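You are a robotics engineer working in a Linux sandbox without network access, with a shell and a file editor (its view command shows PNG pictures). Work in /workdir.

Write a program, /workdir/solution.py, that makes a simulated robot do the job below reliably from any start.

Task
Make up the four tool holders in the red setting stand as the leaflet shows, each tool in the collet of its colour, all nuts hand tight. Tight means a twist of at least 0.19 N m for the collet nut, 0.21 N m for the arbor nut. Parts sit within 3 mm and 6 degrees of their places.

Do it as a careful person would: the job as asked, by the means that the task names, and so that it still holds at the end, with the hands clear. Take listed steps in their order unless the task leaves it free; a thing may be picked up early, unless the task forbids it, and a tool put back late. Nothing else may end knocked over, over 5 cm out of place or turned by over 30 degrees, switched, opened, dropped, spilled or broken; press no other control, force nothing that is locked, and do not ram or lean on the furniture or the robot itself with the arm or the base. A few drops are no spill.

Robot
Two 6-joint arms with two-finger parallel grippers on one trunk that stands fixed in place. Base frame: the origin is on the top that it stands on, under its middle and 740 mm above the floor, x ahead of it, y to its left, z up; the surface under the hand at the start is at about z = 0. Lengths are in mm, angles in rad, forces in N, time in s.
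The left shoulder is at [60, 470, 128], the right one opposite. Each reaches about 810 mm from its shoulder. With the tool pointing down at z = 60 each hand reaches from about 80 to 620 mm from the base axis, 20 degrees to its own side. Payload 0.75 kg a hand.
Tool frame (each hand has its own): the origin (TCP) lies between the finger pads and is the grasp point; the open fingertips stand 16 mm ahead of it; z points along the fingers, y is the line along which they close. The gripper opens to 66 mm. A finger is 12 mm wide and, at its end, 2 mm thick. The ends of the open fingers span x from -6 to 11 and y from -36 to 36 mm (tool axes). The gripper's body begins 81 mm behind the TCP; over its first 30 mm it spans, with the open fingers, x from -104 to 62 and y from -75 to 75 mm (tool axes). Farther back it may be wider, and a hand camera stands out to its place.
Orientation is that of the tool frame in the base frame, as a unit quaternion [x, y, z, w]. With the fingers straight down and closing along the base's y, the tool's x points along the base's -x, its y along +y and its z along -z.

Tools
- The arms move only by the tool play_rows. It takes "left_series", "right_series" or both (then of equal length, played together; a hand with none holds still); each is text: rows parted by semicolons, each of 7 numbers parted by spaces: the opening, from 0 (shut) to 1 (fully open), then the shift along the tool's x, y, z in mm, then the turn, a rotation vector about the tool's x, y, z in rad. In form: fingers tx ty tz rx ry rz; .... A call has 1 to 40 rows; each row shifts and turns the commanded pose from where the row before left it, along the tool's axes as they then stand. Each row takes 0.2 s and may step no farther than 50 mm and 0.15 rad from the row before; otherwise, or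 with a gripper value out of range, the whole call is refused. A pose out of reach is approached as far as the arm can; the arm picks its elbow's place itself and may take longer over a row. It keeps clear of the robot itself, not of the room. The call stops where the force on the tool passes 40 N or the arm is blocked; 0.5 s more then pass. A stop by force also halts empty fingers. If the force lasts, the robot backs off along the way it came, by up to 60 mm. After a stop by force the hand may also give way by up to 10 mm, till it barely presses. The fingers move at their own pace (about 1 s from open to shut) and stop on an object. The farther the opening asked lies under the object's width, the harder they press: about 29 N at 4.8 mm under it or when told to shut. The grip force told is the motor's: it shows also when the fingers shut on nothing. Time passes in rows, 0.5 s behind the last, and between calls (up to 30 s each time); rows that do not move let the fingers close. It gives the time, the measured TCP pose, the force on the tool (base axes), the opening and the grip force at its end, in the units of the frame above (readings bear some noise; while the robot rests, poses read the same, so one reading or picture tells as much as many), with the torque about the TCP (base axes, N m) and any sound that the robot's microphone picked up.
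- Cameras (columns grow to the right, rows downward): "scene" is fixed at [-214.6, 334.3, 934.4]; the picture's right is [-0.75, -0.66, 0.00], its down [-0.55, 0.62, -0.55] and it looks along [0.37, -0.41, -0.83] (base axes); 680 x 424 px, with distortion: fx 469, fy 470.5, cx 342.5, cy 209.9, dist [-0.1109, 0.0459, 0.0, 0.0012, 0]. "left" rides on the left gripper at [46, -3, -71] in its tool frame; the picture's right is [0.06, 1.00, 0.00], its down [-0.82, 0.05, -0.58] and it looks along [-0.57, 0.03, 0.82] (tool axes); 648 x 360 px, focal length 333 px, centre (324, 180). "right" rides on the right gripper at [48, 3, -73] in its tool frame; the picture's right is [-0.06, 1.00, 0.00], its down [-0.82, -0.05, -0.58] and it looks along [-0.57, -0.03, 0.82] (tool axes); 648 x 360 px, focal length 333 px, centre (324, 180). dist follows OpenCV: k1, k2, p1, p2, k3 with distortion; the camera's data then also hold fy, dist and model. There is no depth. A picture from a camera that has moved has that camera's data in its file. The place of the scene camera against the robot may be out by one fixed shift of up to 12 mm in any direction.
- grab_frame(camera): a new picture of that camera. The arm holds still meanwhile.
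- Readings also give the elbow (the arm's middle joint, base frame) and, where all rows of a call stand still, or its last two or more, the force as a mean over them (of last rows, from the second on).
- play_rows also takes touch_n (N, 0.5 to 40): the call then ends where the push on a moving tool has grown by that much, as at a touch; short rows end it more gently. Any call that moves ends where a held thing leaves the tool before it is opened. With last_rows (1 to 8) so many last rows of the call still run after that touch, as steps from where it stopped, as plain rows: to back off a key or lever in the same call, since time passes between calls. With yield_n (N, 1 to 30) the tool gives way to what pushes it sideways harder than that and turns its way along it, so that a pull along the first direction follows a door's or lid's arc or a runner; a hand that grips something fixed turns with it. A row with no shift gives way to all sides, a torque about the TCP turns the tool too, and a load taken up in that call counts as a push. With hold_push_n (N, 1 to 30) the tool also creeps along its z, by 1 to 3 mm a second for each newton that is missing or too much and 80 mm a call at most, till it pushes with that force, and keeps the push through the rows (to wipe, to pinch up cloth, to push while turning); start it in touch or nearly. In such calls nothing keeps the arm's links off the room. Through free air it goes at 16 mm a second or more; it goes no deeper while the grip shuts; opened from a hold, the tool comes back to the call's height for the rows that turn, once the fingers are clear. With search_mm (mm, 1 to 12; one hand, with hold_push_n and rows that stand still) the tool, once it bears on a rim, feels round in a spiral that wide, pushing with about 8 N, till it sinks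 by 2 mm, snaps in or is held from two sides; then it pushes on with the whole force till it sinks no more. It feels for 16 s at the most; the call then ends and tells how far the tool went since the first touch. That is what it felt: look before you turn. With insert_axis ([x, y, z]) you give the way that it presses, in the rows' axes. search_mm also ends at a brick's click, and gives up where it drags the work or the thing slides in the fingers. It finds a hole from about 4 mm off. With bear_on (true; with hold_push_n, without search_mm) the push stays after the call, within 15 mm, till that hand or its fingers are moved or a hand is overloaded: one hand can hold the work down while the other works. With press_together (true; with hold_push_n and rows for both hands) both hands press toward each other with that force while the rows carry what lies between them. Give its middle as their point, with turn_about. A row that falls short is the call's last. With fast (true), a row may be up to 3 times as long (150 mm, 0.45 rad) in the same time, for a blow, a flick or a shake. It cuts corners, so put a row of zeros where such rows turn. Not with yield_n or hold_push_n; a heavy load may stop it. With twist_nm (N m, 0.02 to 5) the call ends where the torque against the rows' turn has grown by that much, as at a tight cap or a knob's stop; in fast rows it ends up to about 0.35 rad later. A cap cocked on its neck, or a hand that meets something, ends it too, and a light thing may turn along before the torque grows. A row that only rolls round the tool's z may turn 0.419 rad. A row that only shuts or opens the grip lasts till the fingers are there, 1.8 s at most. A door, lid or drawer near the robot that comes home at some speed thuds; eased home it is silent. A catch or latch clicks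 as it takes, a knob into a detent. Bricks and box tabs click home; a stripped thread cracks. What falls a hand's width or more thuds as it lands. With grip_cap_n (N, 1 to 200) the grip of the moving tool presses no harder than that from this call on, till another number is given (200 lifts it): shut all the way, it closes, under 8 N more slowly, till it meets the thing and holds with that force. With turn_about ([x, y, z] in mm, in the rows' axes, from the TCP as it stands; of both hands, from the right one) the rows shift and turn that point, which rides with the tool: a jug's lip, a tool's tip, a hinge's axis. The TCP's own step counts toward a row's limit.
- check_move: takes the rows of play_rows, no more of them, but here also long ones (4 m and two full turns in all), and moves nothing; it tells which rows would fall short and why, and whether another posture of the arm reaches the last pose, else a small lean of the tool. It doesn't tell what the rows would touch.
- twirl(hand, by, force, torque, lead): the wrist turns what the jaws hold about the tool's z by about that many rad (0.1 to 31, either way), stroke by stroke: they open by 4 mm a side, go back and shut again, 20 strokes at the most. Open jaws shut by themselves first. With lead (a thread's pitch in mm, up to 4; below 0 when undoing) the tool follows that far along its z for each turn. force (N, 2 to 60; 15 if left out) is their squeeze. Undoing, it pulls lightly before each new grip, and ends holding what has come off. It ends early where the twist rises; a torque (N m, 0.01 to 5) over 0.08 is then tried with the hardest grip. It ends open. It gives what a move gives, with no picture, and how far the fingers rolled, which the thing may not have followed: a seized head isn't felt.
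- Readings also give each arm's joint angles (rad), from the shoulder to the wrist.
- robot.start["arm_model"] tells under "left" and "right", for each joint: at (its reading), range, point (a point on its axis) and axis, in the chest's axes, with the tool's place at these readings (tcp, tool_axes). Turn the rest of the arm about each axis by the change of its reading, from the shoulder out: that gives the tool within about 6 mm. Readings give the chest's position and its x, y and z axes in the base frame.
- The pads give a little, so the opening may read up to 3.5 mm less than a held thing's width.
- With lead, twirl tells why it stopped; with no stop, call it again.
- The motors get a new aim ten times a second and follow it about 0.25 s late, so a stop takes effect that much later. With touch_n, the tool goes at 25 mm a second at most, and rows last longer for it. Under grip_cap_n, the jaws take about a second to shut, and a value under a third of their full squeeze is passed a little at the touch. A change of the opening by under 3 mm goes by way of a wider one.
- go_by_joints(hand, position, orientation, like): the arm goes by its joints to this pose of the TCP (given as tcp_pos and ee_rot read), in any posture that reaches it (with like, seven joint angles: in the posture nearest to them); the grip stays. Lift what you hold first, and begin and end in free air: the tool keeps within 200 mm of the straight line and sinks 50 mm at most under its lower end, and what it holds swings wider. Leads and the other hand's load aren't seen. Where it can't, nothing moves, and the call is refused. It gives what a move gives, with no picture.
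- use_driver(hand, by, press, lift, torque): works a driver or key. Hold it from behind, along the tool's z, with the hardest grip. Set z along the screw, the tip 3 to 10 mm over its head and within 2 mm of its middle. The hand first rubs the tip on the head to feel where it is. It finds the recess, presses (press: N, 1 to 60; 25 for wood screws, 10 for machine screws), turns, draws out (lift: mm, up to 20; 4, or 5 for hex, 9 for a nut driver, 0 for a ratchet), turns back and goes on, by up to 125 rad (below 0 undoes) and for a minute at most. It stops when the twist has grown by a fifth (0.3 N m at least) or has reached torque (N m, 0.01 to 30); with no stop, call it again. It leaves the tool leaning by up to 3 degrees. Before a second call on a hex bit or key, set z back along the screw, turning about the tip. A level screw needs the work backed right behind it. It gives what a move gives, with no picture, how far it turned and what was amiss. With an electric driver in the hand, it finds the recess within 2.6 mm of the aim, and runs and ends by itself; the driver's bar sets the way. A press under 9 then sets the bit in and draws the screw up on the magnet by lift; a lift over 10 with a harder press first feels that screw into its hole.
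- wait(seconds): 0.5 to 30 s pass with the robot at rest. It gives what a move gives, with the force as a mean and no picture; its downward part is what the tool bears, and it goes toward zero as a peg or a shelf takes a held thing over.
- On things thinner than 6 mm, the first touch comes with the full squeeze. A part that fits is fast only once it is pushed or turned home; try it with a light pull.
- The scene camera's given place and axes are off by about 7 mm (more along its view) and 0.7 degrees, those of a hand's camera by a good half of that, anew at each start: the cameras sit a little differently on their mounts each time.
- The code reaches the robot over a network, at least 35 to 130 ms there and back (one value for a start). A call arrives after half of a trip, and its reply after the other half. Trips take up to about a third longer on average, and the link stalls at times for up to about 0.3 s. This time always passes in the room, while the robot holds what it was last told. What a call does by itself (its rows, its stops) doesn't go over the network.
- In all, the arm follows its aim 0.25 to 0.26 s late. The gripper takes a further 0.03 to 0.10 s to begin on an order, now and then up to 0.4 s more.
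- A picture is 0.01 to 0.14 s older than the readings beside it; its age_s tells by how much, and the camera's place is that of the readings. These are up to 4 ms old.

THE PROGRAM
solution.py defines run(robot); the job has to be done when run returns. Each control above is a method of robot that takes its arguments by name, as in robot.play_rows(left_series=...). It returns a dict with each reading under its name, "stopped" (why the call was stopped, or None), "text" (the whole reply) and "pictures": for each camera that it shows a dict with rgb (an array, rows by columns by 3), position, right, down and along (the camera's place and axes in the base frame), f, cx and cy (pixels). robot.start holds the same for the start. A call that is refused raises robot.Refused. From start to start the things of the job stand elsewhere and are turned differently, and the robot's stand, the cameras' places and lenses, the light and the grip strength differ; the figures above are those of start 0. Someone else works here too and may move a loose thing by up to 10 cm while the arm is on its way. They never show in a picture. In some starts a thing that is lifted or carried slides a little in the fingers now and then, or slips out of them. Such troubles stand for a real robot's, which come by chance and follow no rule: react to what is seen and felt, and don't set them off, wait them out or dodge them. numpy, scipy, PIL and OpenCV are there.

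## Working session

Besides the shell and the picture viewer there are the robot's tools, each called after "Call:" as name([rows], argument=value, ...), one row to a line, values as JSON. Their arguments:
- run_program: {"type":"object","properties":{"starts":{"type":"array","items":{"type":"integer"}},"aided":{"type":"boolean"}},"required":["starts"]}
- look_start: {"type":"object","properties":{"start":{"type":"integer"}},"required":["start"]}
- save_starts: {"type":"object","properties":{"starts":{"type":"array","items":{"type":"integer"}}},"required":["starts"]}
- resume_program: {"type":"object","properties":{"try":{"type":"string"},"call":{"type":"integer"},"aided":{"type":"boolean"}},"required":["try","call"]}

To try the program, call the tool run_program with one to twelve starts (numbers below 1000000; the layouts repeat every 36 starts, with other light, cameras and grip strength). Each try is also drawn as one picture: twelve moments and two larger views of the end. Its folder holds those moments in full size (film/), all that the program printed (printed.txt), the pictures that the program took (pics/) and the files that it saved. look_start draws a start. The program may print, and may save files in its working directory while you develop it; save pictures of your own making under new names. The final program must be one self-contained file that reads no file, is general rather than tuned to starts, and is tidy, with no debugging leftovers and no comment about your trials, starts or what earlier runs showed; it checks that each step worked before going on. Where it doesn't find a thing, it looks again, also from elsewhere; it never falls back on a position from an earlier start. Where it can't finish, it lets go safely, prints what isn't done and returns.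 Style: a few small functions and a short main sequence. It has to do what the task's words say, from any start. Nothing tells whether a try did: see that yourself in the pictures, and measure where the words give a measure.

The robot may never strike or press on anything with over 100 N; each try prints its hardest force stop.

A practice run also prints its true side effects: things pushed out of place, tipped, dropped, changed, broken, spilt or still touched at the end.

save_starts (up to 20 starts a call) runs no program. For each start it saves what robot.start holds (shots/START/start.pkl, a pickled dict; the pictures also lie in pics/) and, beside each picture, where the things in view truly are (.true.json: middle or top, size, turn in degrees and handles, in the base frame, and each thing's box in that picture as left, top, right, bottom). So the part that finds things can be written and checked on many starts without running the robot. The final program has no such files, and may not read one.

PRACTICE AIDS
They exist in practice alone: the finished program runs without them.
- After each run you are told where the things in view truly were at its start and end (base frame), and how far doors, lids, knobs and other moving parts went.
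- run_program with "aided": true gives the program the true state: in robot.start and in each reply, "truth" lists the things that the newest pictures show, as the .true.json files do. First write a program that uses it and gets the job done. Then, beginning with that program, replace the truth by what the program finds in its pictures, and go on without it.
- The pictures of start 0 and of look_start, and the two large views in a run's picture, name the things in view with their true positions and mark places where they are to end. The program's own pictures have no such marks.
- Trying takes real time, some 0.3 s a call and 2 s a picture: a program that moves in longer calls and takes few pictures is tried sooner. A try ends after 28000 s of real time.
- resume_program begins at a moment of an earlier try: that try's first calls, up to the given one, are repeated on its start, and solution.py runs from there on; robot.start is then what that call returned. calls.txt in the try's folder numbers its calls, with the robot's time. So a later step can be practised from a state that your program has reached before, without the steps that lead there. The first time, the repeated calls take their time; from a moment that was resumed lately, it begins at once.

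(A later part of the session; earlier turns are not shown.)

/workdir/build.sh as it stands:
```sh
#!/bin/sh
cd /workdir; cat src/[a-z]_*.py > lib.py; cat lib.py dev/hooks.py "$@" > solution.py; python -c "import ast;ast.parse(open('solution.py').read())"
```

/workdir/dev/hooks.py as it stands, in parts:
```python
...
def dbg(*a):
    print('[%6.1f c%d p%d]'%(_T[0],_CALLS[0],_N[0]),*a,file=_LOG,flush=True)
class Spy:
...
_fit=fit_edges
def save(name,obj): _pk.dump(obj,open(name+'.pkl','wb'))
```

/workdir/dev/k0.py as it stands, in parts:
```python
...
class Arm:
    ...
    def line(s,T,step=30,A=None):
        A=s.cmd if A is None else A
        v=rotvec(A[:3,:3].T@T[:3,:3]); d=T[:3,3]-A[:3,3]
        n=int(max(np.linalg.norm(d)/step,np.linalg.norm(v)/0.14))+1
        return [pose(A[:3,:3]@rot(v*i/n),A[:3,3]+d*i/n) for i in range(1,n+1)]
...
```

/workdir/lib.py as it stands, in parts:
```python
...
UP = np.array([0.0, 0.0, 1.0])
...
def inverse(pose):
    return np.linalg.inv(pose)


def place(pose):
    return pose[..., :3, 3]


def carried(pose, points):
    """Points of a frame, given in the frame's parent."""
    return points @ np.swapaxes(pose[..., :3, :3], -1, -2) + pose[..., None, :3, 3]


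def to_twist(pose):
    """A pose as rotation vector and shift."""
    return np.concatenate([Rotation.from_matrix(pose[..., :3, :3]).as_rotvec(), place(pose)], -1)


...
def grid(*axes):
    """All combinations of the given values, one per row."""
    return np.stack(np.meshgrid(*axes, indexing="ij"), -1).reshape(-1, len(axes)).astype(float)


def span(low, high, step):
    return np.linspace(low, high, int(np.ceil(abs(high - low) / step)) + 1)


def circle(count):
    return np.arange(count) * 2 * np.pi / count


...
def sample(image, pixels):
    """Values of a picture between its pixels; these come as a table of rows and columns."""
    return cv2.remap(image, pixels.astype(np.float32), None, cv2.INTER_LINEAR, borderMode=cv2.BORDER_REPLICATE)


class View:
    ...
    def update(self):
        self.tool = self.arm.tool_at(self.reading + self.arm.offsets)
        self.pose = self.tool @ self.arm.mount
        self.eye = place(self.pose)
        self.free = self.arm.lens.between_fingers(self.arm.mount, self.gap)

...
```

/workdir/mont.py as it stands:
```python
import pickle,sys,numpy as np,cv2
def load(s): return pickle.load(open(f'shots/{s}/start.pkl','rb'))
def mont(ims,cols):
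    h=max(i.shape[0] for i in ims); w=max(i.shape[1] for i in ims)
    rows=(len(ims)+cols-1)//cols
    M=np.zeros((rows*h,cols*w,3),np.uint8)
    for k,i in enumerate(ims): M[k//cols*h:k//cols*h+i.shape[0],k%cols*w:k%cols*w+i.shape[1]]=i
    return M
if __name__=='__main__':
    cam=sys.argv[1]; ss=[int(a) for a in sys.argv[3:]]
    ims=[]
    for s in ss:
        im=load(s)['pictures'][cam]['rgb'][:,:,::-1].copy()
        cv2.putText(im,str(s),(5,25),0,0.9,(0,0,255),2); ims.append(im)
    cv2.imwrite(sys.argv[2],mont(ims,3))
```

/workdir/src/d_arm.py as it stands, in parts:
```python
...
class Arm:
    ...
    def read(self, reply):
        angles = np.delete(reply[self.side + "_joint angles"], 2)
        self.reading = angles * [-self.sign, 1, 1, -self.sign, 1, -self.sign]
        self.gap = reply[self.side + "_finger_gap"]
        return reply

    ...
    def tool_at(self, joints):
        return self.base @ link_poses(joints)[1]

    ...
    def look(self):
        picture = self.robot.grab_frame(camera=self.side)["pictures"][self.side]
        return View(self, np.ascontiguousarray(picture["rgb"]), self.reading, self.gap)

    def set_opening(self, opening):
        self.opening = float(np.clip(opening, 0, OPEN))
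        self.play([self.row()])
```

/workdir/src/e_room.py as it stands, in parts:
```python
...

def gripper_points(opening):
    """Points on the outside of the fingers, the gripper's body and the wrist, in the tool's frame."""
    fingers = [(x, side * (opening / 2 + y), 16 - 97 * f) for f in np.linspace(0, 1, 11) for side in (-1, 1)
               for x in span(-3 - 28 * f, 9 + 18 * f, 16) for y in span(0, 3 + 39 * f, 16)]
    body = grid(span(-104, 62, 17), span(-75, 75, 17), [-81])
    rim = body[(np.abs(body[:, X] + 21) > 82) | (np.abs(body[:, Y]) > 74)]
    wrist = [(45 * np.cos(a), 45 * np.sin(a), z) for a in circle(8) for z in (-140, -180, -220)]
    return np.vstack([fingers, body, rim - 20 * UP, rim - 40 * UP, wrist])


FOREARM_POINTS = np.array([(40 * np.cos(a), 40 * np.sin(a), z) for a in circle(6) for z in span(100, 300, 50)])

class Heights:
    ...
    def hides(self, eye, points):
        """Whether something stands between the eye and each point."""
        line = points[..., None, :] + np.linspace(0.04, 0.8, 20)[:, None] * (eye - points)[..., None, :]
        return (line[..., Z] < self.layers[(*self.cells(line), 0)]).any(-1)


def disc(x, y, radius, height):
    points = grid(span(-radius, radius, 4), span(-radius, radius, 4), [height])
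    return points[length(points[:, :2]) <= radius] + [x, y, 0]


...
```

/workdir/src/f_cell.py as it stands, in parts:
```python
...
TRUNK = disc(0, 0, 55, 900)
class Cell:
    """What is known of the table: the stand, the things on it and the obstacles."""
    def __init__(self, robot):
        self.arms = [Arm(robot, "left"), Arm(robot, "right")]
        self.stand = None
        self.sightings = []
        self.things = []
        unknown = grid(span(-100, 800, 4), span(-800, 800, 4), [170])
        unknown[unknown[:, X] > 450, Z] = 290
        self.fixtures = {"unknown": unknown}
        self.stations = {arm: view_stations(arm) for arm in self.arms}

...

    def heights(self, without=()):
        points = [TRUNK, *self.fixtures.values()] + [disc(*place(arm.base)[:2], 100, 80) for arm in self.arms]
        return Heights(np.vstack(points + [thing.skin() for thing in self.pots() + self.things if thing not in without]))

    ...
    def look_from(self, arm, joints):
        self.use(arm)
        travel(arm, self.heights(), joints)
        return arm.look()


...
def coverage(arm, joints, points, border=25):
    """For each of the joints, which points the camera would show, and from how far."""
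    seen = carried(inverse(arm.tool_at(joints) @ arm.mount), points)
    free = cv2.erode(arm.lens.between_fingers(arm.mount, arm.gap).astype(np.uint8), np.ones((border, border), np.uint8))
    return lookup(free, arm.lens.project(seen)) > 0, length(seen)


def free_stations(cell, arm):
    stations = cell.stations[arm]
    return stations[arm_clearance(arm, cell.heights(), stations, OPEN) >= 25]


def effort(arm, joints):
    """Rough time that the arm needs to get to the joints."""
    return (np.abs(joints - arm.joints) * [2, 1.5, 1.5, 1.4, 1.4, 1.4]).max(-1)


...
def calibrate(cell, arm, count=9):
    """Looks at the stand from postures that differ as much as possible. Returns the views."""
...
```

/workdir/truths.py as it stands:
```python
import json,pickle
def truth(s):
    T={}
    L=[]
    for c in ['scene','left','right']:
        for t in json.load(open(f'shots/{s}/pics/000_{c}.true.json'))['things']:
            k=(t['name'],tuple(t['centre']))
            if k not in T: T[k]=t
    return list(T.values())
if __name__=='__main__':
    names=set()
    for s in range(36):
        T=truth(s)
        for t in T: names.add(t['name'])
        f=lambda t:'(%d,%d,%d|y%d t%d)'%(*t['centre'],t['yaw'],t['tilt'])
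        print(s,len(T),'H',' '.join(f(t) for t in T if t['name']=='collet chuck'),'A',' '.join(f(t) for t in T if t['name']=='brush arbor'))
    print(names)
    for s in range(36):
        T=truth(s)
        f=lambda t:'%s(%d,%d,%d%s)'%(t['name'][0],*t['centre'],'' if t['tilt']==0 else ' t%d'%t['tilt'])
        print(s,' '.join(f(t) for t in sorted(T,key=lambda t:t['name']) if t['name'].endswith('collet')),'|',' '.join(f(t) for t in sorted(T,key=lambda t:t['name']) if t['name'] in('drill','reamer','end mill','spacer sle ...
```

Call:
run_program(starts=[0,12,4], aided=true)

```text
start 0: the program ran to its end; ended at 108 s after 61 calls; force stops 0; side effects: none; picture: runs/010_start0/film.png
truly, at the start (base frame, mm): collet chuck middle [167.0, 158.0, 22.0], turned -90.0 degrees; yellow collet middle [491.0, -497.0, 17.0], turned -177.0 degrees; drill middle [415.0, -369.0, 56.0], turned -88.0 degrees; collet chuck middle [185.0, 236.0, 22.0], turned 129.0 degrees; blue collet middle [502.0, -370.0, 17.0], turned 143.0 degrees; reamer middle [410.0, -225.0, 58.0], turned -88.0 degrees; collet chuck middle [376.0, -5.0, 20.0], turned 145.0 degrees; green collet middle [438.0, -116.0, 17.0], turned -142.0 degrees; end mill middle [412.0, -297.0, 50.0], turned -88.0 degrees; brush arbor middle [373.0, 217.0, 23.0], turned -111.0 degrees; spacer sleeve middle [206.0, -205.0, 32.0], turned -88.0 degrees; deburring brush middle [208.0, -275.0, 31.0], turned -88.0 degrees; brush washer middle [211.0, -348.0, 29.0], turned -88.0 degrees; collet nut middle [356.0, -210.0, 35.0], turned 162.0 degrees; collet nut middle [293.0, -302.0, 35.0], turned -88.0 degrees; collet nut middle [307.0, -393.0, 35.0], turned -164.0 degrees
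truly, at the end (base frame, mm): collet chuck middle [167.0, 158.0, 22.0], turned -90.0 degrees; yellow collet middle [491.0, -497.0, 17.0], turned -177.0 degrees; drill middle [415.0, -369.0, 56.0], turned -88.0 degrees; collet chuck middle [185.0, 236.0, 22.0], turned 129.0 degrees; blue collet middle [502.0, -370.0, 17.0], turned 143.0 degrees; reamer middle [410.0, -225.0, 58.0], turned -88.0 degrees; collet chuck middle [376.0, -5.0, 20.0], turned 145.0 degrees; green collet middle [438.0, -116.0, 17.0], turned -142.0 degrees; end mill middle [412.0, -297.0, 50.0], turned -88.0 degrees; brush arbor middle [373.0, 217.0, 23.0], turned -111.0 degrees; spacer sleeve middle [206.0, -205.0, 32.0], turned -88.0 degrees; deburring brush middle [208.0, -275.0, 31.0], turned -88.0 degrees; brush washer middle [211.0, -348.0, 29.0], turned -88.0 degrees; collet nut middle [356.0, -210.0, 35.0], turned 162.0 degrees; collet nut middle [293.0, -302.0, 35.0], turned -88.0 degrees; collet nut middle [307.0, -393.0, 35.0], turned -164.0 degrees
[108.1] 3.028777479

start 12: the program ran to its end; ended at 117 s after 62 calls; force stops 0; side effects: none; picture: runs/010_start12/film.png
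truly, at the start (base frame, mm): collet chuck middle [126.0, 89.0, 22.0], turned 76.0 degrees; yellow collet middle [380.0, -363.0, 17.0], turned -126.0 degrees; drill middle [417.0, -603.0, 56.0], turned -93.0 degrees; collet chuck middle [231.0, 277.0, 22.0], turned -171.0 degrees; blue collet middle [438.0, -254.0, 17.0], turned -161.0 degrees; reamer middle [424.0, -459.0, 58.0], turned -93.0 degrees; collet chuck middle [376.0, 24.0, 23.0], turned -166.0 degrees; green collet middle [578.0, -572.0, 17.0], turned -149.0 degrees; end mill middle [420.0, -531.0, 50.0], turned -93.0 degrees; brush arbor middle [452.0, 195.0, 22.0], turned 78.0 degrees; spacer sleeve middle [222.0, -421.0, 32.0], turned -93.0 degrees; deburring brush middle [219.0, -491.0, 31.0], turned -93.0 degrees; brush washer middle [216.0, -564.0, 29.0], turned -93.0 degrees; collet nut middle [304.0, -453.0, 35.0], turned -93.0 degrees; collet nut middle [301.0, -525.0, 35.0], turned -93.0 degrees; collet nut middle [335.0, -595.0, 35.0], turned 21.0 degrees
truly, at the end (base frame, mm): collet chuck middle [126.0, 89.0, 22.0], turned 76.0 degrees; yellow collet middle [380.0, -363.0, 17.0], turned -126.0 degrees; drill middle [417.0, -603.0, 56.0], turned -93.0 degrees; collet chuck middle [231.0, 277.0, 22.0], turned -171.0 degrees; blue collet middle [438.0, -254.0, 17.0], turned -161.0 degrees; reamer middle [424.0, -459.0, 58.0], turned -93.0 degrees; collet chuck middle [376.0, 24.0, 23.0], turned -166.0 degrees; end mill middle [420.0, -531.0, 50.0], turned -93.0 degrees; brush arbor middle [452.0, 195.0, 22.0], turned 78.0 degrees; spacer sleeve middle [222.0, -421.0, 32.0], turned -93.0 degrees; deburring brush middle [219.0, -491.0, 31.0], turned -93.0 degrees; brush washer middle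 [216.0, -564.0, 29.0], turned -93.0 degrees; collet nut middle [304.0, -453.0, 35.0], turned -93.0 degrees; collet nut middle [301.0, -525.0, 35.0], turned -93.0 degrees; collet nut middle [335.0, -595.0, 35.0], turned 21.0 degrees; arbor nut middle [213.0, -623.0, 31.0], turned -93.0 degrees
[117.0] 3.071668256

start 4: the program ran to its end; ended at 107 s after 60 calls; force stops 0; side effects: none; picture: runs/010_start4/film.png
truly, at the start (base frame, mm): collet chuck middle [259.0, 296.0, 22.0], turned -13.0 degrees; yellow collet middle [182.0, 103.0, 17.0], turned -64.0 degrees; drill middle [423.0, -308.0, 56.0], turned -89.0 degrees; collet chuck middle [439.0, 484.0, 22.0], turned -177.0 degrees; blue collet middle [462.0, 116.0, 17.0], turned 176.0 degrees; reamer middle [419.0, -164.0, 58.0], turned -89.0 degrees; collet chuck middle [174.0, 207.0, 22.0], turned -16.0 degrees; green collet middle [303.0, -473.0, 17.0], turned -47.0 degrees; end mill middle [421.0, -236.0, 50.0], turned -89.0 degrees; brush arbor middle [240.0, 391.0, 22.0], turned 79.0 degrees; spacer sleeve middle [216.0, -140.0, 32.0], turned -89.0 degrees; deburring brush middle [217.0, -210.0, 31.0], turned -89.0 degrees; brush washer middle [219.0, -283.0, 29.0], turned -89.0 degrees; collet nut middle [299.0, -166.0, 35.0], turned -89.0 degrees; collet nut middle [301.0, -238.0, 35.0], turned -89.0 degrees; collet nut middle [316.0, -304.0, 35.0], turned -45.0 degrees
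truly, at the end (base frame, mm): collet chuck middle [259.0, 296.0, 22.0], turned -13.0 degrees; yellow collet middle [182.0, 103.0, 17.0], turned -64.0 degrees; drill middle [423.0, -308.0, 56.0], turned -89.0 degrees; collet chuck middle [439.0, 484.0, 22.0], turned -177.0 degrees; blue collet middle [462.0, 116.0, 17.0], turned 176.0 degrees; reamer middle [419.0, -164.0, 58.0], turned -89.0 degrees; collet chuck middle [174.0, 207.0, 22.0], turned -16.0 degrees; end mill middle [421.0, -236.0, 50.0], turned -89.0 degrees; brush arbor middle [240.0, 391.0, 22.0], turned 79.0 degrees; spacer sleeve middle [216.0, -140.0, 32.0], turned -89.0 degrees; deburring brush middle [217.0, -210.0, 31.0], turned -89.0 degrees; brush washer middle [219.0, -283.0, 29.0], turned -89.0 degrees; collet nut middle [299.0, -166.0, 35.0], turned -89.0 degrees; collet nut middle [301.0, -238.0, 35.0], turned -89.0 degrees; collet nut middle [316.0, -304.0, 35.0], turned -45.0 degrees; arbor nut middle [220.0, -342.0, 31.0], turned -89.0 degrees
[106.8] 2.968681244
```

```bash
cd /workdir; cat runs/010_start0/log.txt runs/010_start12/log.txt; grep -v fit runs/010_start4/log.txt; python - <<'E'
import pickle,numpy as np
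np.set_printoptions(suppress=True,precision=2,linewidth=200)
for s in(0,12):
  c=pickle.load(open(f'/workdir/tmp/cal_007_start{s}.pkl','rb'))
  for k in c: print(k,np.degrees(c[k][3]),c[k][2][:3,3]-c[k][1][:3,3])
for s in (0,12,4):
  seen={}
  for i in range(25):
    for t in pickle.load(open(f'/workdir/runs/010_start{s}/v/%03d.pkl'%i,'rb'))['truth']: seen[t['name']]=t
  print([seen[k] for k in ('tool leaflet','holder carrier','collet board') if k in seen])
E
cat > show.py <<'E'
import sys,glob,cv2
from mont import mont
d=glob.glob('runs/%s'%sys.argv[1])[0]; idx=[]
for a in sys.argv[2:]:
    idx+=list(range(int(a.split('-')[0]),int(a.split('-')[1])+1)) if '-' in a else [int(a)]
ims=[]
for i in idx:
    im=cv2.imread(d+'/v/%03d.png'%i); cv2.putText(im,str(i),(5,25),0,0.8,(0,0,255),2); ims.append(im)
cv2.imwrite('tmp/a.png',mont(ims,3 if len(ims)>4 else min(2,len(ims))))
E
python show.py 010_start0 0 3 6 9 10 20 22-26
```

```text
[   4.9 c3 p1] fit share 0.78 [-0.03 -0.02 -0.04 -2.07  0.46  1.62]
[   7.3 c5 p2] fit share 0.70 [-0.02  0.02 -0.01 -1.61 -1.46 -1.01]
[  12.8 c7 p3] fit share 0.61 [-0.04  0.02 -0.   -1.28 -3.37 -4.1 ]
[  14.7 c9 p4] fit share 0.78 [-0.01  0.01 -0.   -1.34 -0.28  0.94]
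[  24.9 c12 p5] fit share 0.75 [-0.    0.   -0.01  0.76 -0.06  0.77]
[  27.8 c14 p6] fit share 0.63 [-0.   -0.01 -0.    1.66 -0.03 -0.2 ]
[  32.5 c16 p7] fit share 0.79 [-0.   -0.01  0.   -0.44  1.2  -0.24]
[  36.0 c18 p8] fit share 0.79 [ 0.    0.   -0.    0.04  1.54  0.34]
[  38.4 c20 p9] fit share 0.61 [ 0.    0.01 -0.   -0.43 -0.28 -1.05]
[  38.4 c20 p9] left [-0.    0.18 -0.24 -0.28  1.39 -1.75  0.19 -0.13 -0.21] [  8.7    0.36 -11.94  -0.     0.    -0.12] [289.98  28.53   0.  ] [156. 157. 153.] 1.277339114
[  51.3 c28 p12] fit share 0.61 [ 0.04  0.06 -0.02 -3.78 -3.11  7.67]
[  56.4 c30 p13] fit share 0.55 [ 0.08 -0.02  0.01  1.21  6.81  0.09]
[  58.7 c32 p14] fit share 0.66 [ 0.   -0.01 -0.    1.01  0.41  0.49]
[  66.6 c34 p15] fit share 0.55 [ 0.01 -0.   -0.   -0.73  1.09 -1.31]
[  68.7 c36 p16] fit share 0.57 [ 0.01  0.01  0.   -0.62 -0.29 -0.91]
[  72.8 c38 p17] fit share 0.77 [ 0.01  0.01 -0.   -1.9  -1.33  3.38]
[  79.6 c40 p18] fit share 0.80 [-0.    0.01 -0.   -0.27 -1.78  0.97]
[  82.6 c42 p19] fit share 0.78 [ 0.    0.   -0.   -1.23 -5.99  1.48]
[  87.1 c44 p20] fit share 0.62 [ 0.01  0.01 -0.   -1.32 -0.76  0.65]
[  87.1 c44 p20] right [ 1.23  0.49 -0.25 -3.82  0.68  4.02  0.3  -0.28 -0.  ] [ 0.96 -7.61 -5.15 -0.02  1.06 -1.27] [292.36  28.39   0.  ] [207. 211. 206.] 2.8276855509999996
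[   4.4 c3 p1] fit share 0.85 [  0.06  -0.03   0.01   9.98 -19.83 -23.47]
[   7.7 c5 p2] fit share 0.75 [-0.01  0.06 -0.04 -4.13 -3.08 -3.84]
[  14.2 c7 p3] fit share 0.62 [ 0.02 -0.   -0.    0.29  0.78  0.37]
[  15.7 c9 p4] fit share 0.74 [ 0.   -0.    0.    0.84 -0.85 -0.53]
[  23.3 c11 p5] fit share 0.79 [-0.   -0.01  0.    1.37 -0.12  0.57]
[  25.3 c13 p6] fit share 0.68 [ 0.01 -0.01  0.    1.11  0.29 -0.01]
[  32.0 c15 p7] fit share 0.43 [-0.01 -0.01  0.02 -0.58  3.04 -9.64]
[  39.4 c17 p8] fit share 0.72 [-0.   -0.    0.    0.37 -0.1   1.02]
[  44.4 c19 p9] fit share 0.83 [ 0.   -0.01 -0.    0.93  0.92  1.31]
[  47.6 c21 p10] fit share 0.80 [ 0.   -0.   -0.    0.38  1.75 -0.97]
[  47.6 c21 p10] left [-0.   -0.49  0.5  -2.1   0.09 -2.68  0.14 -0.25 -0.31] [ 1.46  2.77  5.02 -0.    0.   -1.08] [ 284.49 -174.03    0.  ] [168. 173. 168.] 1.3829473920000002
[  59.6 c29 p13] fit share 0.77 [ 0.03  0.04 -0.   -4.18 -0.96  5.83]
[  67.0 c31 p14] fit share 0.59 [-0.01 -0.01 -0.    1.46 -1.46 -0.1 ]
[  70.6 c33 p15] fit share 0.57 [ 0.   -0.01  0.    0.62  0.65  0.31]
[  74.0 c35 p16] fit share 0.64 [-0.   -0.    0.    0.38 -0.76  0.18]
[  82.0 c37 p17] fit share 0.62 [-0.   -0.    0.    0.01 -0.11  0.07]
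[  84.2 c39 p18] fit share 0.63 [ 0.01  0.   -0.   -0.94  0.86  0.05]
[  86.9 c41 p19] fit share 0.67 [-0.    0.    0.    0.1   0.13  0.64]
[  90.5 c43 p20] fit share 0.64 [-0.01  0.01 -0.   -1.18 -1.37 -0.34]
[  92.4 c45 p21] fit share 0.82 [ 0.    0.01 -0.   -1.43  0.52 -1.02]
[  92.4 c45 p21] right [ 0.01 -0.02  0.09 -0.07 -0.19 -1.73  0.1  -0.16 -0.2 ] [-0.26  1.51  0.45 -0.01 -0.04  0.34] [ 294.9  -170.26    0.  ] [170. 167. 162.] 2.875274844
[  35.3 c19 p9] left [-0.    0.01  0.13 -1.48 -0.98  3.46 -0.09 -0.34 -0.07] [-0.27  2.59 -2.44 -0.    0.    1.13] [294.43  77.17   0.  ] [171. 172. 164.] 1.287530268
[  81.2 c43 p20] right [ 0.95  0.08 -0.38 -2.99  0.02 -4.14  0.23  0.3   0.01] [-1.2  -1.81  1.51 -0.02  0.01 -0.35] [297.01  78.7    0.  ] [174. 180. 175.] 2.764923142Traceback (most recent call last):
  File "<stdin>", line 4, in <module>
ModuleNotFoundError: No module named 'k0'
```

View /workdir/tmp/a.png

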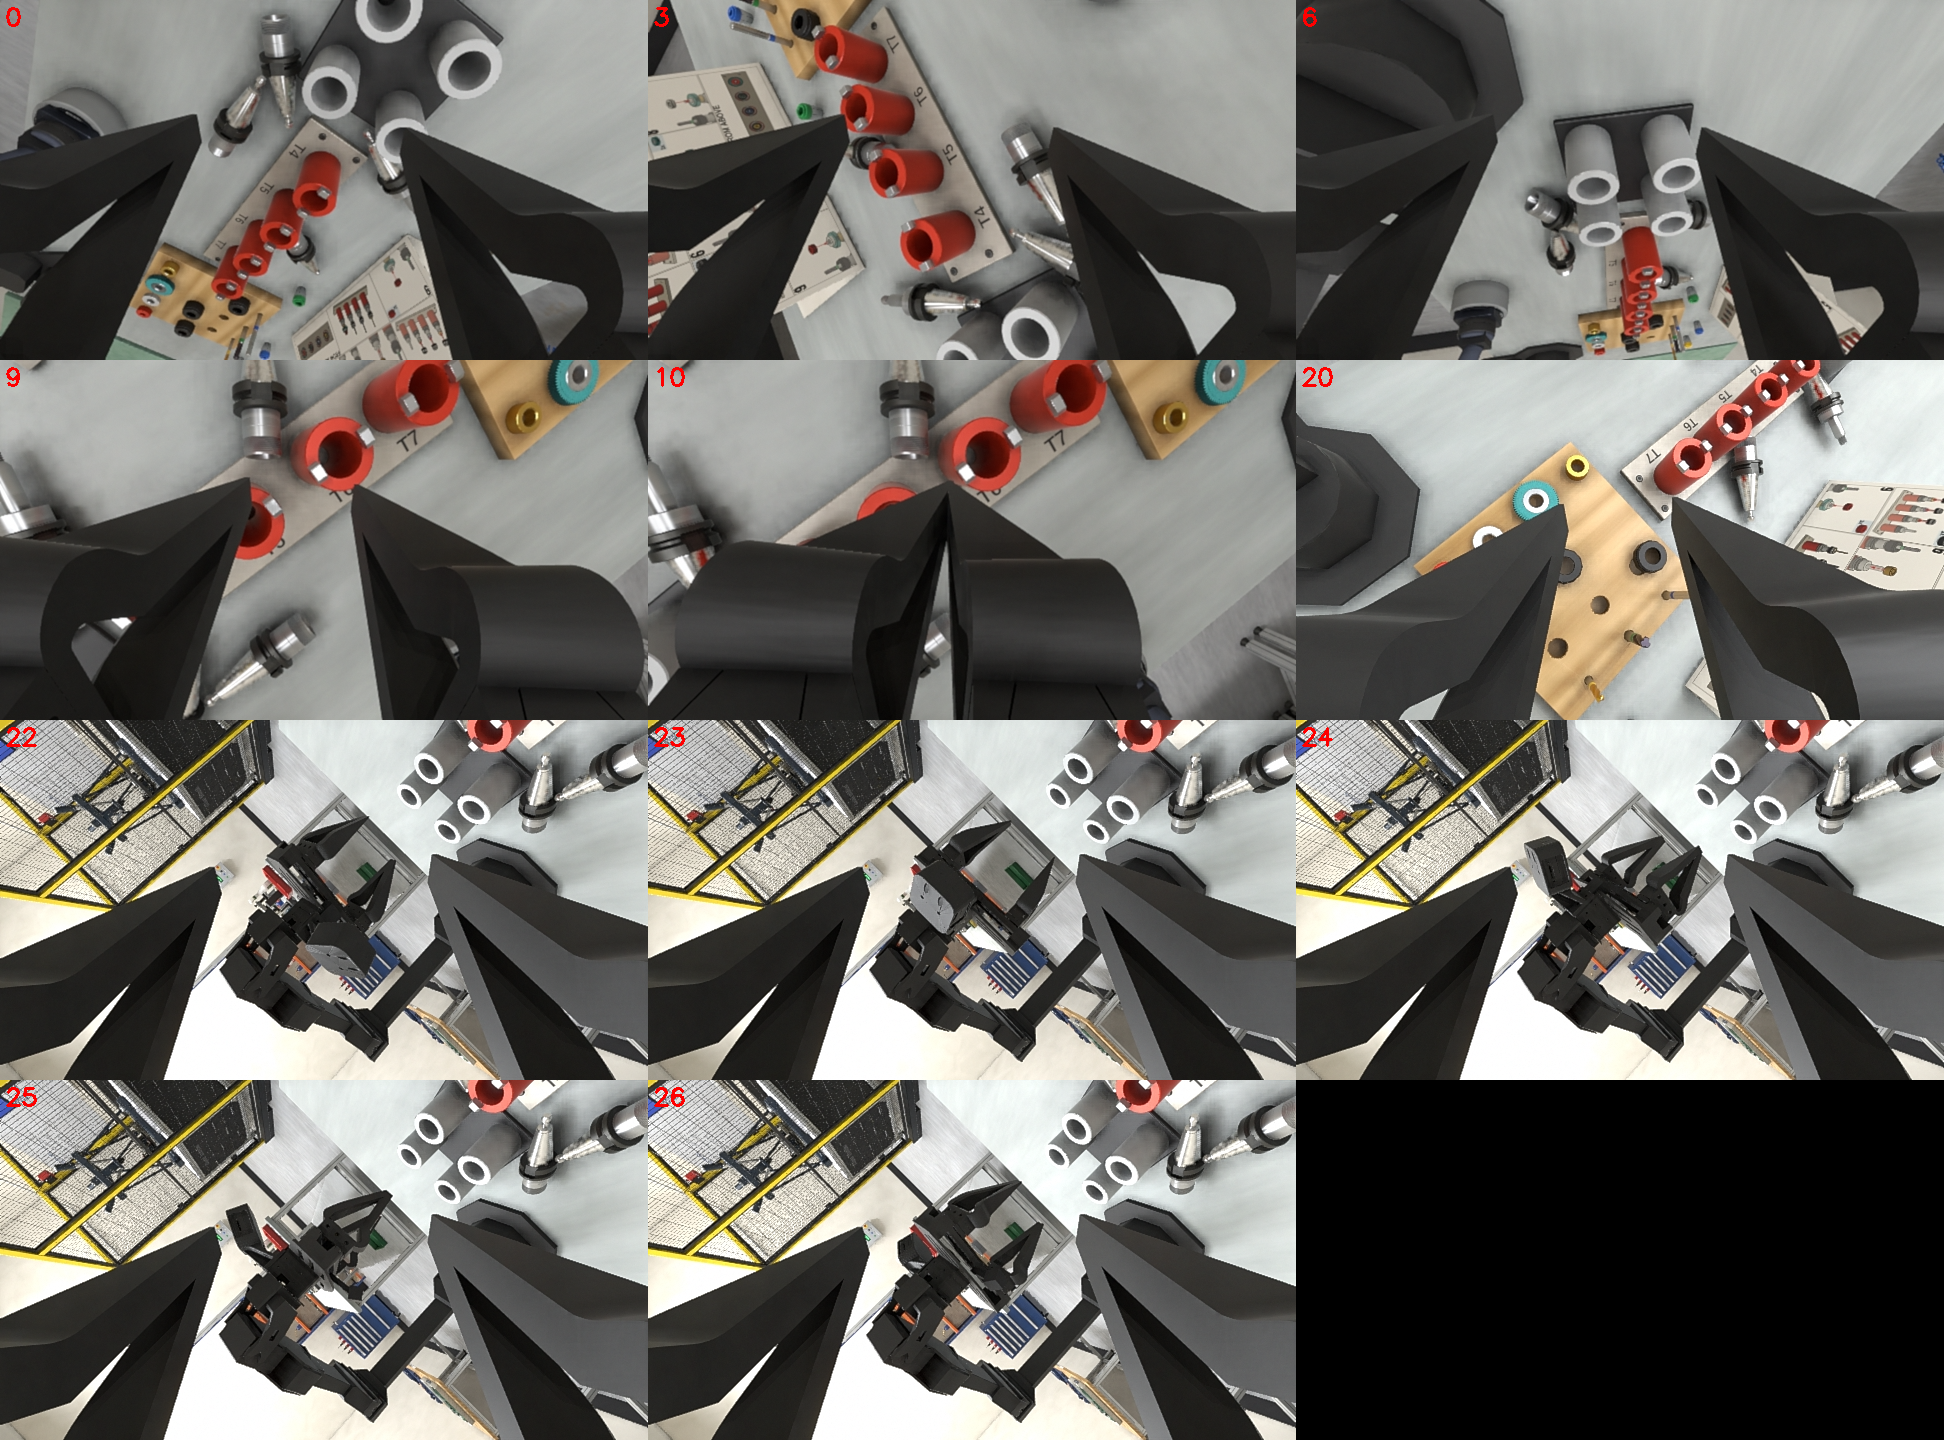

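```bash
cd /workdir; cat > t13.py <<'E'
import sys; sys.path.insert(0,'dev')
from lib import *
import pickle
from mont import mont
np.set_printoptions(suppress=True,precision=2,linewidth=200)
for s in(0,12):
  c=pickle.load(open(f'/workdir/tmp/cal_007_start{s}.pkl','rb'))
  for k in c: print(k,np.degrees(c[k][3]),c[k][2][:3,3]-c[k][1][:3,3])
for s in (0,12,4):
  seen={}
  for i in range(25):
    for t in pickle.load(open(f'/workdir/runs/010_start{s}/v/%03d.pkl'%i,'rb'))['truth']: seen[t['name']]=t
  print([seen[k] for k in ('tool leaflet','holder carrier','collet board') if k in seen])
ims=[]
for run,n in (('010_start0',22),('010_start0',23),('010_start0',24),('010_start0',25),('010_start0',26),('010_start4',25)):
    C,T=pickle.load(open(f'runs/{run}/grip{n}.pkl','rb')); im=cv2.imread(f'runs/{run}/v/%03d.png'%n).astype(float); im=(255*(im/255)**0.55).astype(np.uint8)
    # orthographic-like view in plane through the tool axis, facing camera
    e=carried(inverse(T),place(C)[None])[0]; a=np.arctan2(e[1],e[0]); u=np.array([-np.sin(a),np.cos(a),0])
    U,Zs=np.meshgrid(np.arange(-130,130,0.45),np.arange(-230,40,0.45)); P=U[...,None]*u+Zs[...,None]*UP
    p=carried(inverse(C)@T,P.reshape(-1,3)); px=(p[:,:2]/p[:,2:]*332.6+[323.5,179.5]).reshape(U.shape+(2,)); o=sample(im,px)
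    for k in range(-120,130,20): cv2.line(o,(int((k+130)/.45),0),(int((k+130)/.45),600),(0,0,255) if k==0 else (0,200,0),1)
    for k in range(-220,40,20): cv2.line(o,(0,int((k+230)/.45)),(600,int((k+230)/.45)),(0,0,255) if k==0 else (0,200,0),1)
    cv2.putText(o,'u=%.2f,%.2f eye %s'%(u[0],u[1],e.round()),(5,20),0,0.7,(255,0,0),2); ims.append(o)
cv2.imwrite('tmp/a.png',mont(ims,3))
E
python t13.py
```

```text
right [ 1.64  0.68 -0.3  -4.07  0.64  4.32] [8.18 1.38 0.35]
left [-0.27  0.29 -0.18  0.24  1.36  1.85] [  7.41   7.41 -10.42]
right [ 0.12  0.13 -0.05 -0.22 -0.05 -1.6 ] [-1.73  0.28 -1.52]
left [-1.24 -0.5   0.52  2.21  0.21  2.33] [-4.96  1.78  2.58]
[]
[]
[]
```

View /workdir/tmp/a.png

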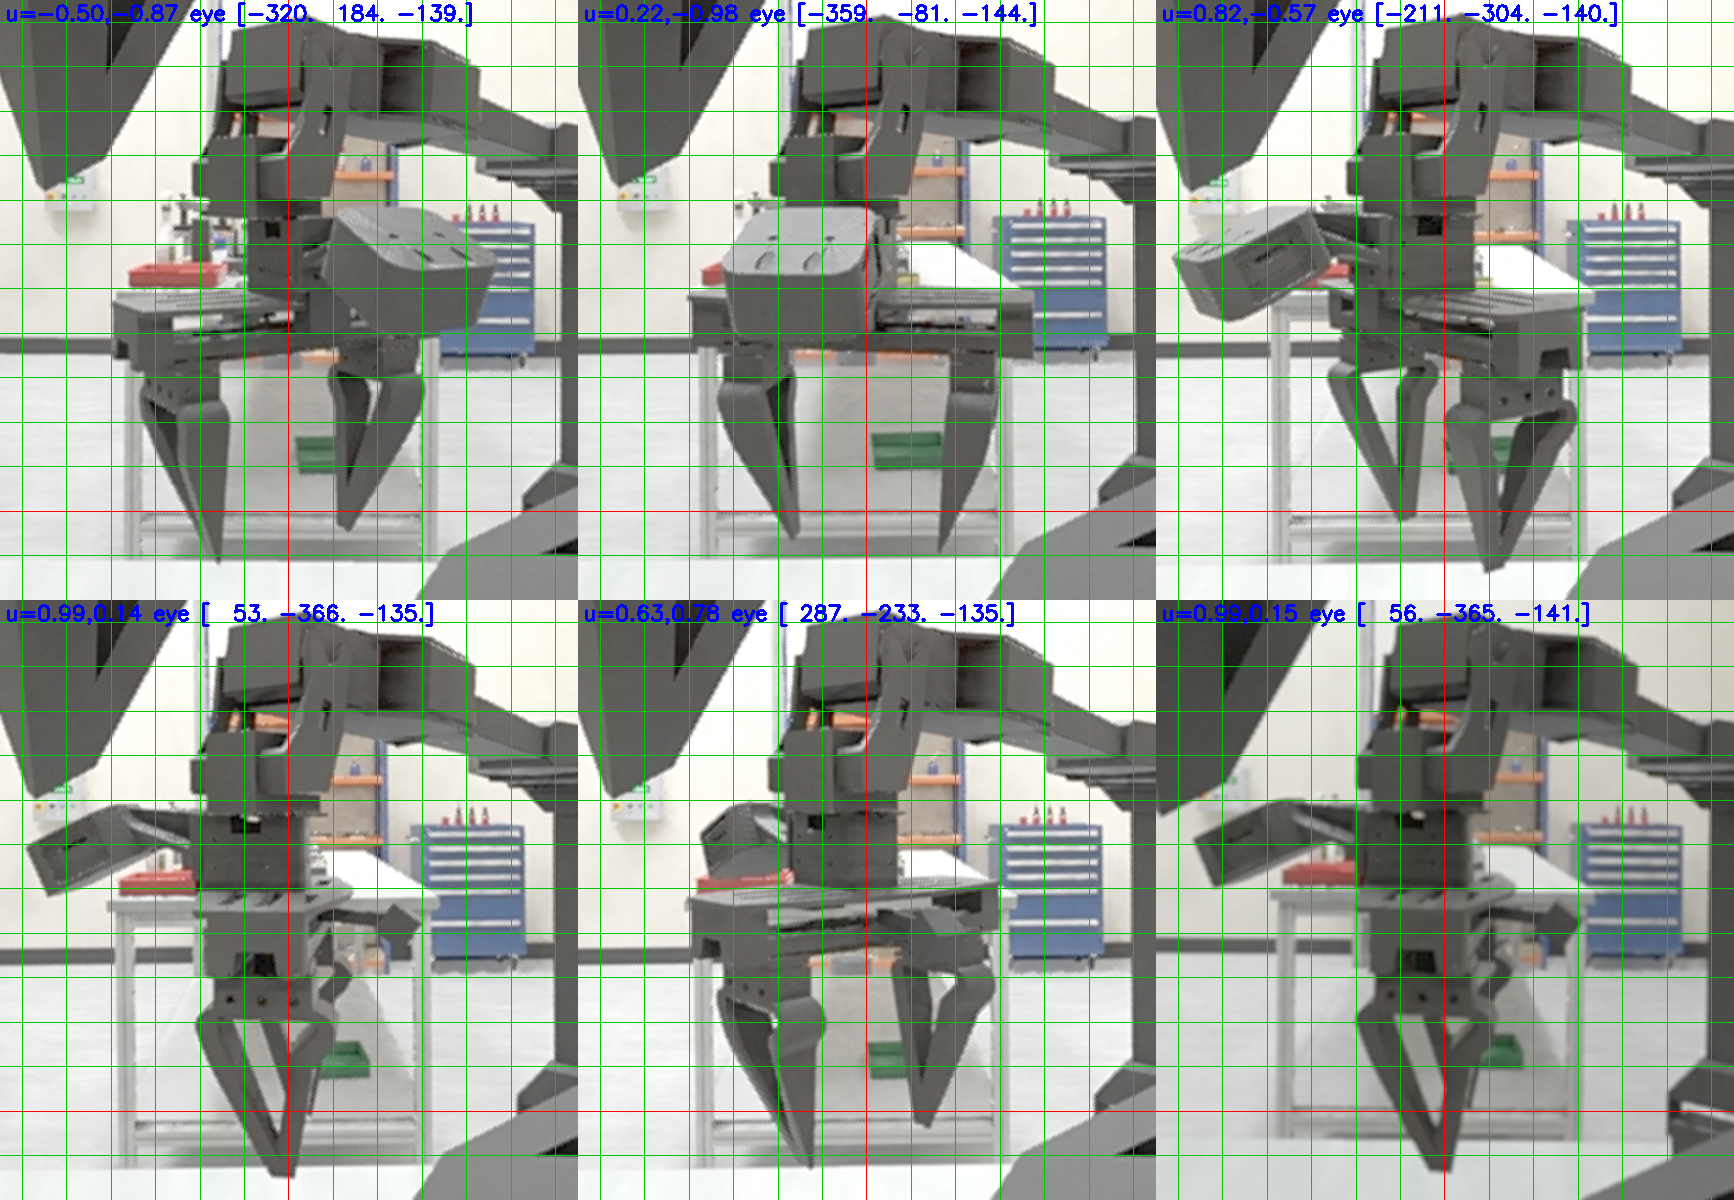

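```bash
cd /workdir; python - <<'E'
import pickle,glob
seen={}
for f in glob.glob('runs/00*/log.pkl'):
    try: L=pickle.load(open(f,'rb'))
    except Exception as e: continue
    for l in L:
        if isinstance(l,dict) and l.get('truth'):
            for t in l['truth']: seen[t['name']]=(f,t)
for k,v in seen.items(): print(v)
E
python - <<'E'
s=open('/workdir/src/e_room.py').read()
a=s.index('def gripper_points'); b=s.index('FOREARM_POINTS')
s=s[:a]+'''def box(low, high, step=15):
    """Points on the faces of a box."""
    points = grid(*[span(a, b, step) for a, b in zip(low, high)])
    return points[((points == low) | (points == high)).any(1)]


HAND_POINTS = np.vstack([box((-24, -75, -100), (24, 75, -72), 17),      # rail
                         box((36, -18, -92), (62, 18, -68), 18),        # camera
                         box((-118, -27, -134), (-45, 27, -98), 19),    # bracket
                         [(45 * np.cos(a), 45 * np.sin(a), z) for a in circle(8) for z in (-140, -180, -220)]])
FINGER_POINTS = np.array([(x, y, z) for z in (16, 8, 0, -10, -22, -35, -48, -60) for wide in [min(1, (16 - z) / 64)]
                          for x in span(-3 - 23 * wide, 9 + 17 * wide, 14) for y in span(0, 3 + 22 * wide, 14)])


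def gripper_points(opening):
    """Points on the outside of the hand, in the tool's frame."""
    finger = FINGER_POINTS + [0, opening / 2, 0]
    return np.vstack([finger, finger * [1, -1, 1], HAND_POINTS])


'''+s[b:]
open('/workdir/src/e_room.py','w').write(s)
E
```

```text
('runs/006_start0/log.pkl', {'name': 'collet chuck', 'centre': [376.0, -5.0, 20.0], 'size': [43.0, 45.0, 126.0], 'yaw': 145.0, 'tilt': 81, 'foot_top_z': [-11.0, 51.0]})
('runs/006_start0/log.pkl', {'name': 'yellow collet', 'centre': [491.0, -497.0, 17.0], 'size': [25.0, 25.0, 34.0], 'yaw': -177.0, 'tilt': 0, 'foot_top_z': [0.0, 34.0]})
('runs/006_start0/log.pkl', {'name': 'drill', 'centre': [415.0, -369.0, 56.0], 'size': [8.0, 8.0, 95.0], 'yaw': -88.0, 'tilt': 0, 'foot_top_z': [8.0, 103.0]})
('runs/006_start0/log.pkl', {'name': 'blue collet', 'centre': [502.0, -370.0, 17.0], 'size': [25.0, 25.0, 34.0], 'yaw': 143.0, 'tilt': 0, 'foot_top_z': [0.0, 34.0]})
('runs/006_start0/log.pkl', {'name': 'reamer', 'centre': [410.0, -225.0, 58.0], 'size': [10.0, 10.0, 100.0], 'yaw': -88.0, 'tilt': 0, 'foot_top_z': [8.0, 108.0]})
('runs/006_start0/log.pkl', {'name': 'green collet', 'centre': [438.0, -116.0, 17.0], 'size': [25.0, 25.0, 34.0], 'yaw': -142.0, 'tilt': 0, 'foot_top_z': [0.0, 34.0]})
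('runs/006_start0/log.pkl', {'name': 'end mill', 'centre': [412.0, -297.0, 50.0], 'size': [12.0, 12.0, 83.0], 'yaw': -88.0, 'tilt': 0, 'foot_top_z': [8.0, 91.0]})
('runs/006_start0/log.pkl', {'name': 'brush arbor', 'centre': [373.0, 217.0, 23.0], 'size': [43.0, 45.0, 154.0], 'yaw': -111.0, 'tilt': 90, 'foot_top_z': [-9.0, 54.0]})
('runs/006_start0/log.pkl', {'name': 'spacer sleeve', 'centre': [206.0, -205.0, 32.0], 'size': [30.0, 30.0, 16.0], 'yaw': -88.0, 'tilt': 0, 'foot_top_z': [24.0, 40.0]})
('runs/006_start0/log.pkl', {'name': 'deburring brush', 'centre': [208.0, -275.0, 31.0], 'size': [56.0, 56.0, 14.0], 'yaw': -88.0, 'tilt': 0, 'foot_top_z': [24.0, 38.0]})
('runs/006_start0/log.pkl', {'name': 'brush washer', 'centre': [211.0, -348.0, 29.0], 'size': [36.0, 36.0, 9.0], 'yaw': -88.0, 'tilt': 0, 'foot_top_z': [24.0, 33.0]})
('runs/006_start0/log.pkl', {'name': 'collet nut', 'centre': [307.0, -393.0, 35.0], 'size': [43.0, 43.0, 22.0], 'yaw': -164.0, 'tilt': 0, 'foot_top_z': [24.0, 46.0]})
```

```bash
cd /workdir; python - <<'E'
from truths import truth
for s in range(36):
    for t in truth(s):
        if t['name'] in('tool leaflet','holder carrier','collet board','arbor nut') and (s<14 or t['name'] in('tool leaflet','holder carrier')): print(s,t['name'],t['centre'],t['size'],t['yaw'],t['tilt'],t['foot_top_z'])
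E
cat >> src/f_cell.py <<'E'
# ---------------------------------------------------------------- survey

TABLE_POINTS = grid(span(0, 700, 35), span(-780, 660, 35), [20])


def well_seen(arm, joints, points):
    """For each of the joints, which points the camera shows from near enough and from above."""
    shown, distance = coverage(arm, joints, points, 41)
    height = place(arm.tool_at(joints) @ arm.mount)[:, 2:] - points[:, Z]
    return shown & (distance < 520) & (height > 0.62 * distance)


def sweep(cell, arm, points, worth, least):
    """Yields views of the points, the most rewarding first, while any promises more than the least worth."""
    stations = free_stations(cell, arm)[:700]
    seen = well_seen(arm, stations, points)
    while True:
        heights, gains = cell.heights([]), seen @ worth / (1 + effort(arm, stations) / 12)
        best = np.argsort(-gains)[:25]
        clear = [seen[k] & ~heights.hides(place(arm.tool_at(stations[k]) @ arm.mount), points) for k in best]
        choice = np.argmax([gains[k] * (c @ worth) / (seen[k] @ worth + 1e-9) for k, c in zip(best, clear)])
        if clear[choice] @ worth < least:
            return
        worth[clear[choice]] *= 0.15
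        seen[best[choice]] = False
        yield cell.look_from(arm, stations[best[choice]])


E
python - <<'E'
s=open('/workdir/src/f_cell.py').read()
s=s.replace('''        self.fixtures = {"unknown": unknown}
''','''        self.fixtures, self.unknown = {}, unknown
''')
s=s.replace('''    def heights(self, without=()):
        points = [TRUNK, *self.fixtures.values()] + [disc(*place(arm.base)[:2], 100, 80) for arm in self.arms]
''','''    def heights(self, without=(), cautious=True):
        points = [TRUNK, *self.fixtures.values()] + [disc(*place(arm.base)[:2], 100, 80) for arm in self.arms]
        points += [self.unknown] if cautious else []
''')
s=s.replace("cell.heights([]), seen","cell.heights(cautious=False), seen")
open('/workdir/src/f_cell.py','w').write(s)
E
cat > dev/r2.py <<'E'
def run(robot):
    robot=Spy(robot); cell=Cell(robot); t0=_time.process_time()
    global fit_edges
    def fit_edges(*a):
        r=_fit(*a); dbg('fit share %.2f'%r[2],to_twist(inverse(a[3])@r[0])); return r
    try:
        views=[]
        for arm in cell.arms: views+=calibrate(cell,arm,10)
        for arm in cell.arms: dbg(arm.side,np.degrees(arm.errors[:9]),arm.errors[9:],place(cell.stand),arm.lens.grey,_time.process_time()-t0)
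        save('cal',([a.errors for a in cell.arms],cell.stand,[(s[0].side,)+s[1:] for s in cell.sightings],[a.lens.grey for a in cell.arms]))
        worth=np.ones(len(TABLE_POINTS)); H=cell.heights(cautious=False)
        worth[H.hides(np.array([300,0,5000.]),TABLE_POINTS)]=0
        for v in views:
            v.update(); worth[well_seen(v.arm,(v.reading+v.arm.offsets)[None],TABLE_POINTS)[0]&~H.hides(v.eye,TABLE_POINTS)]*=0.15
        for arm in cell.arms[::-1]:
            for v in sweep(cell,arm,TABLE_POINTS,worth,14): dbg('sweep',arm.side,worth.sum())
            for g in (45,25,10):
                arm.set_opening(g); arm.look()
            arm.set_opening(66)
        save('mov',_MOV); save('worth',worth)
    except Trouble as e: print(e)
    print(_T,_N,_time.process_time()-t0)
E
./build.sh dev/r2.py
```

```text
8 arbor nut [243.0, -496.0, 31.0] [32.0, 32.0, 14.0] -86.0 0 [24.0, 38.0]
11 arbor nut [250.0, -497.0, 31.0] [32.0, 32.0, 14.0] -90.0 0 [24.0, 38.0]
```

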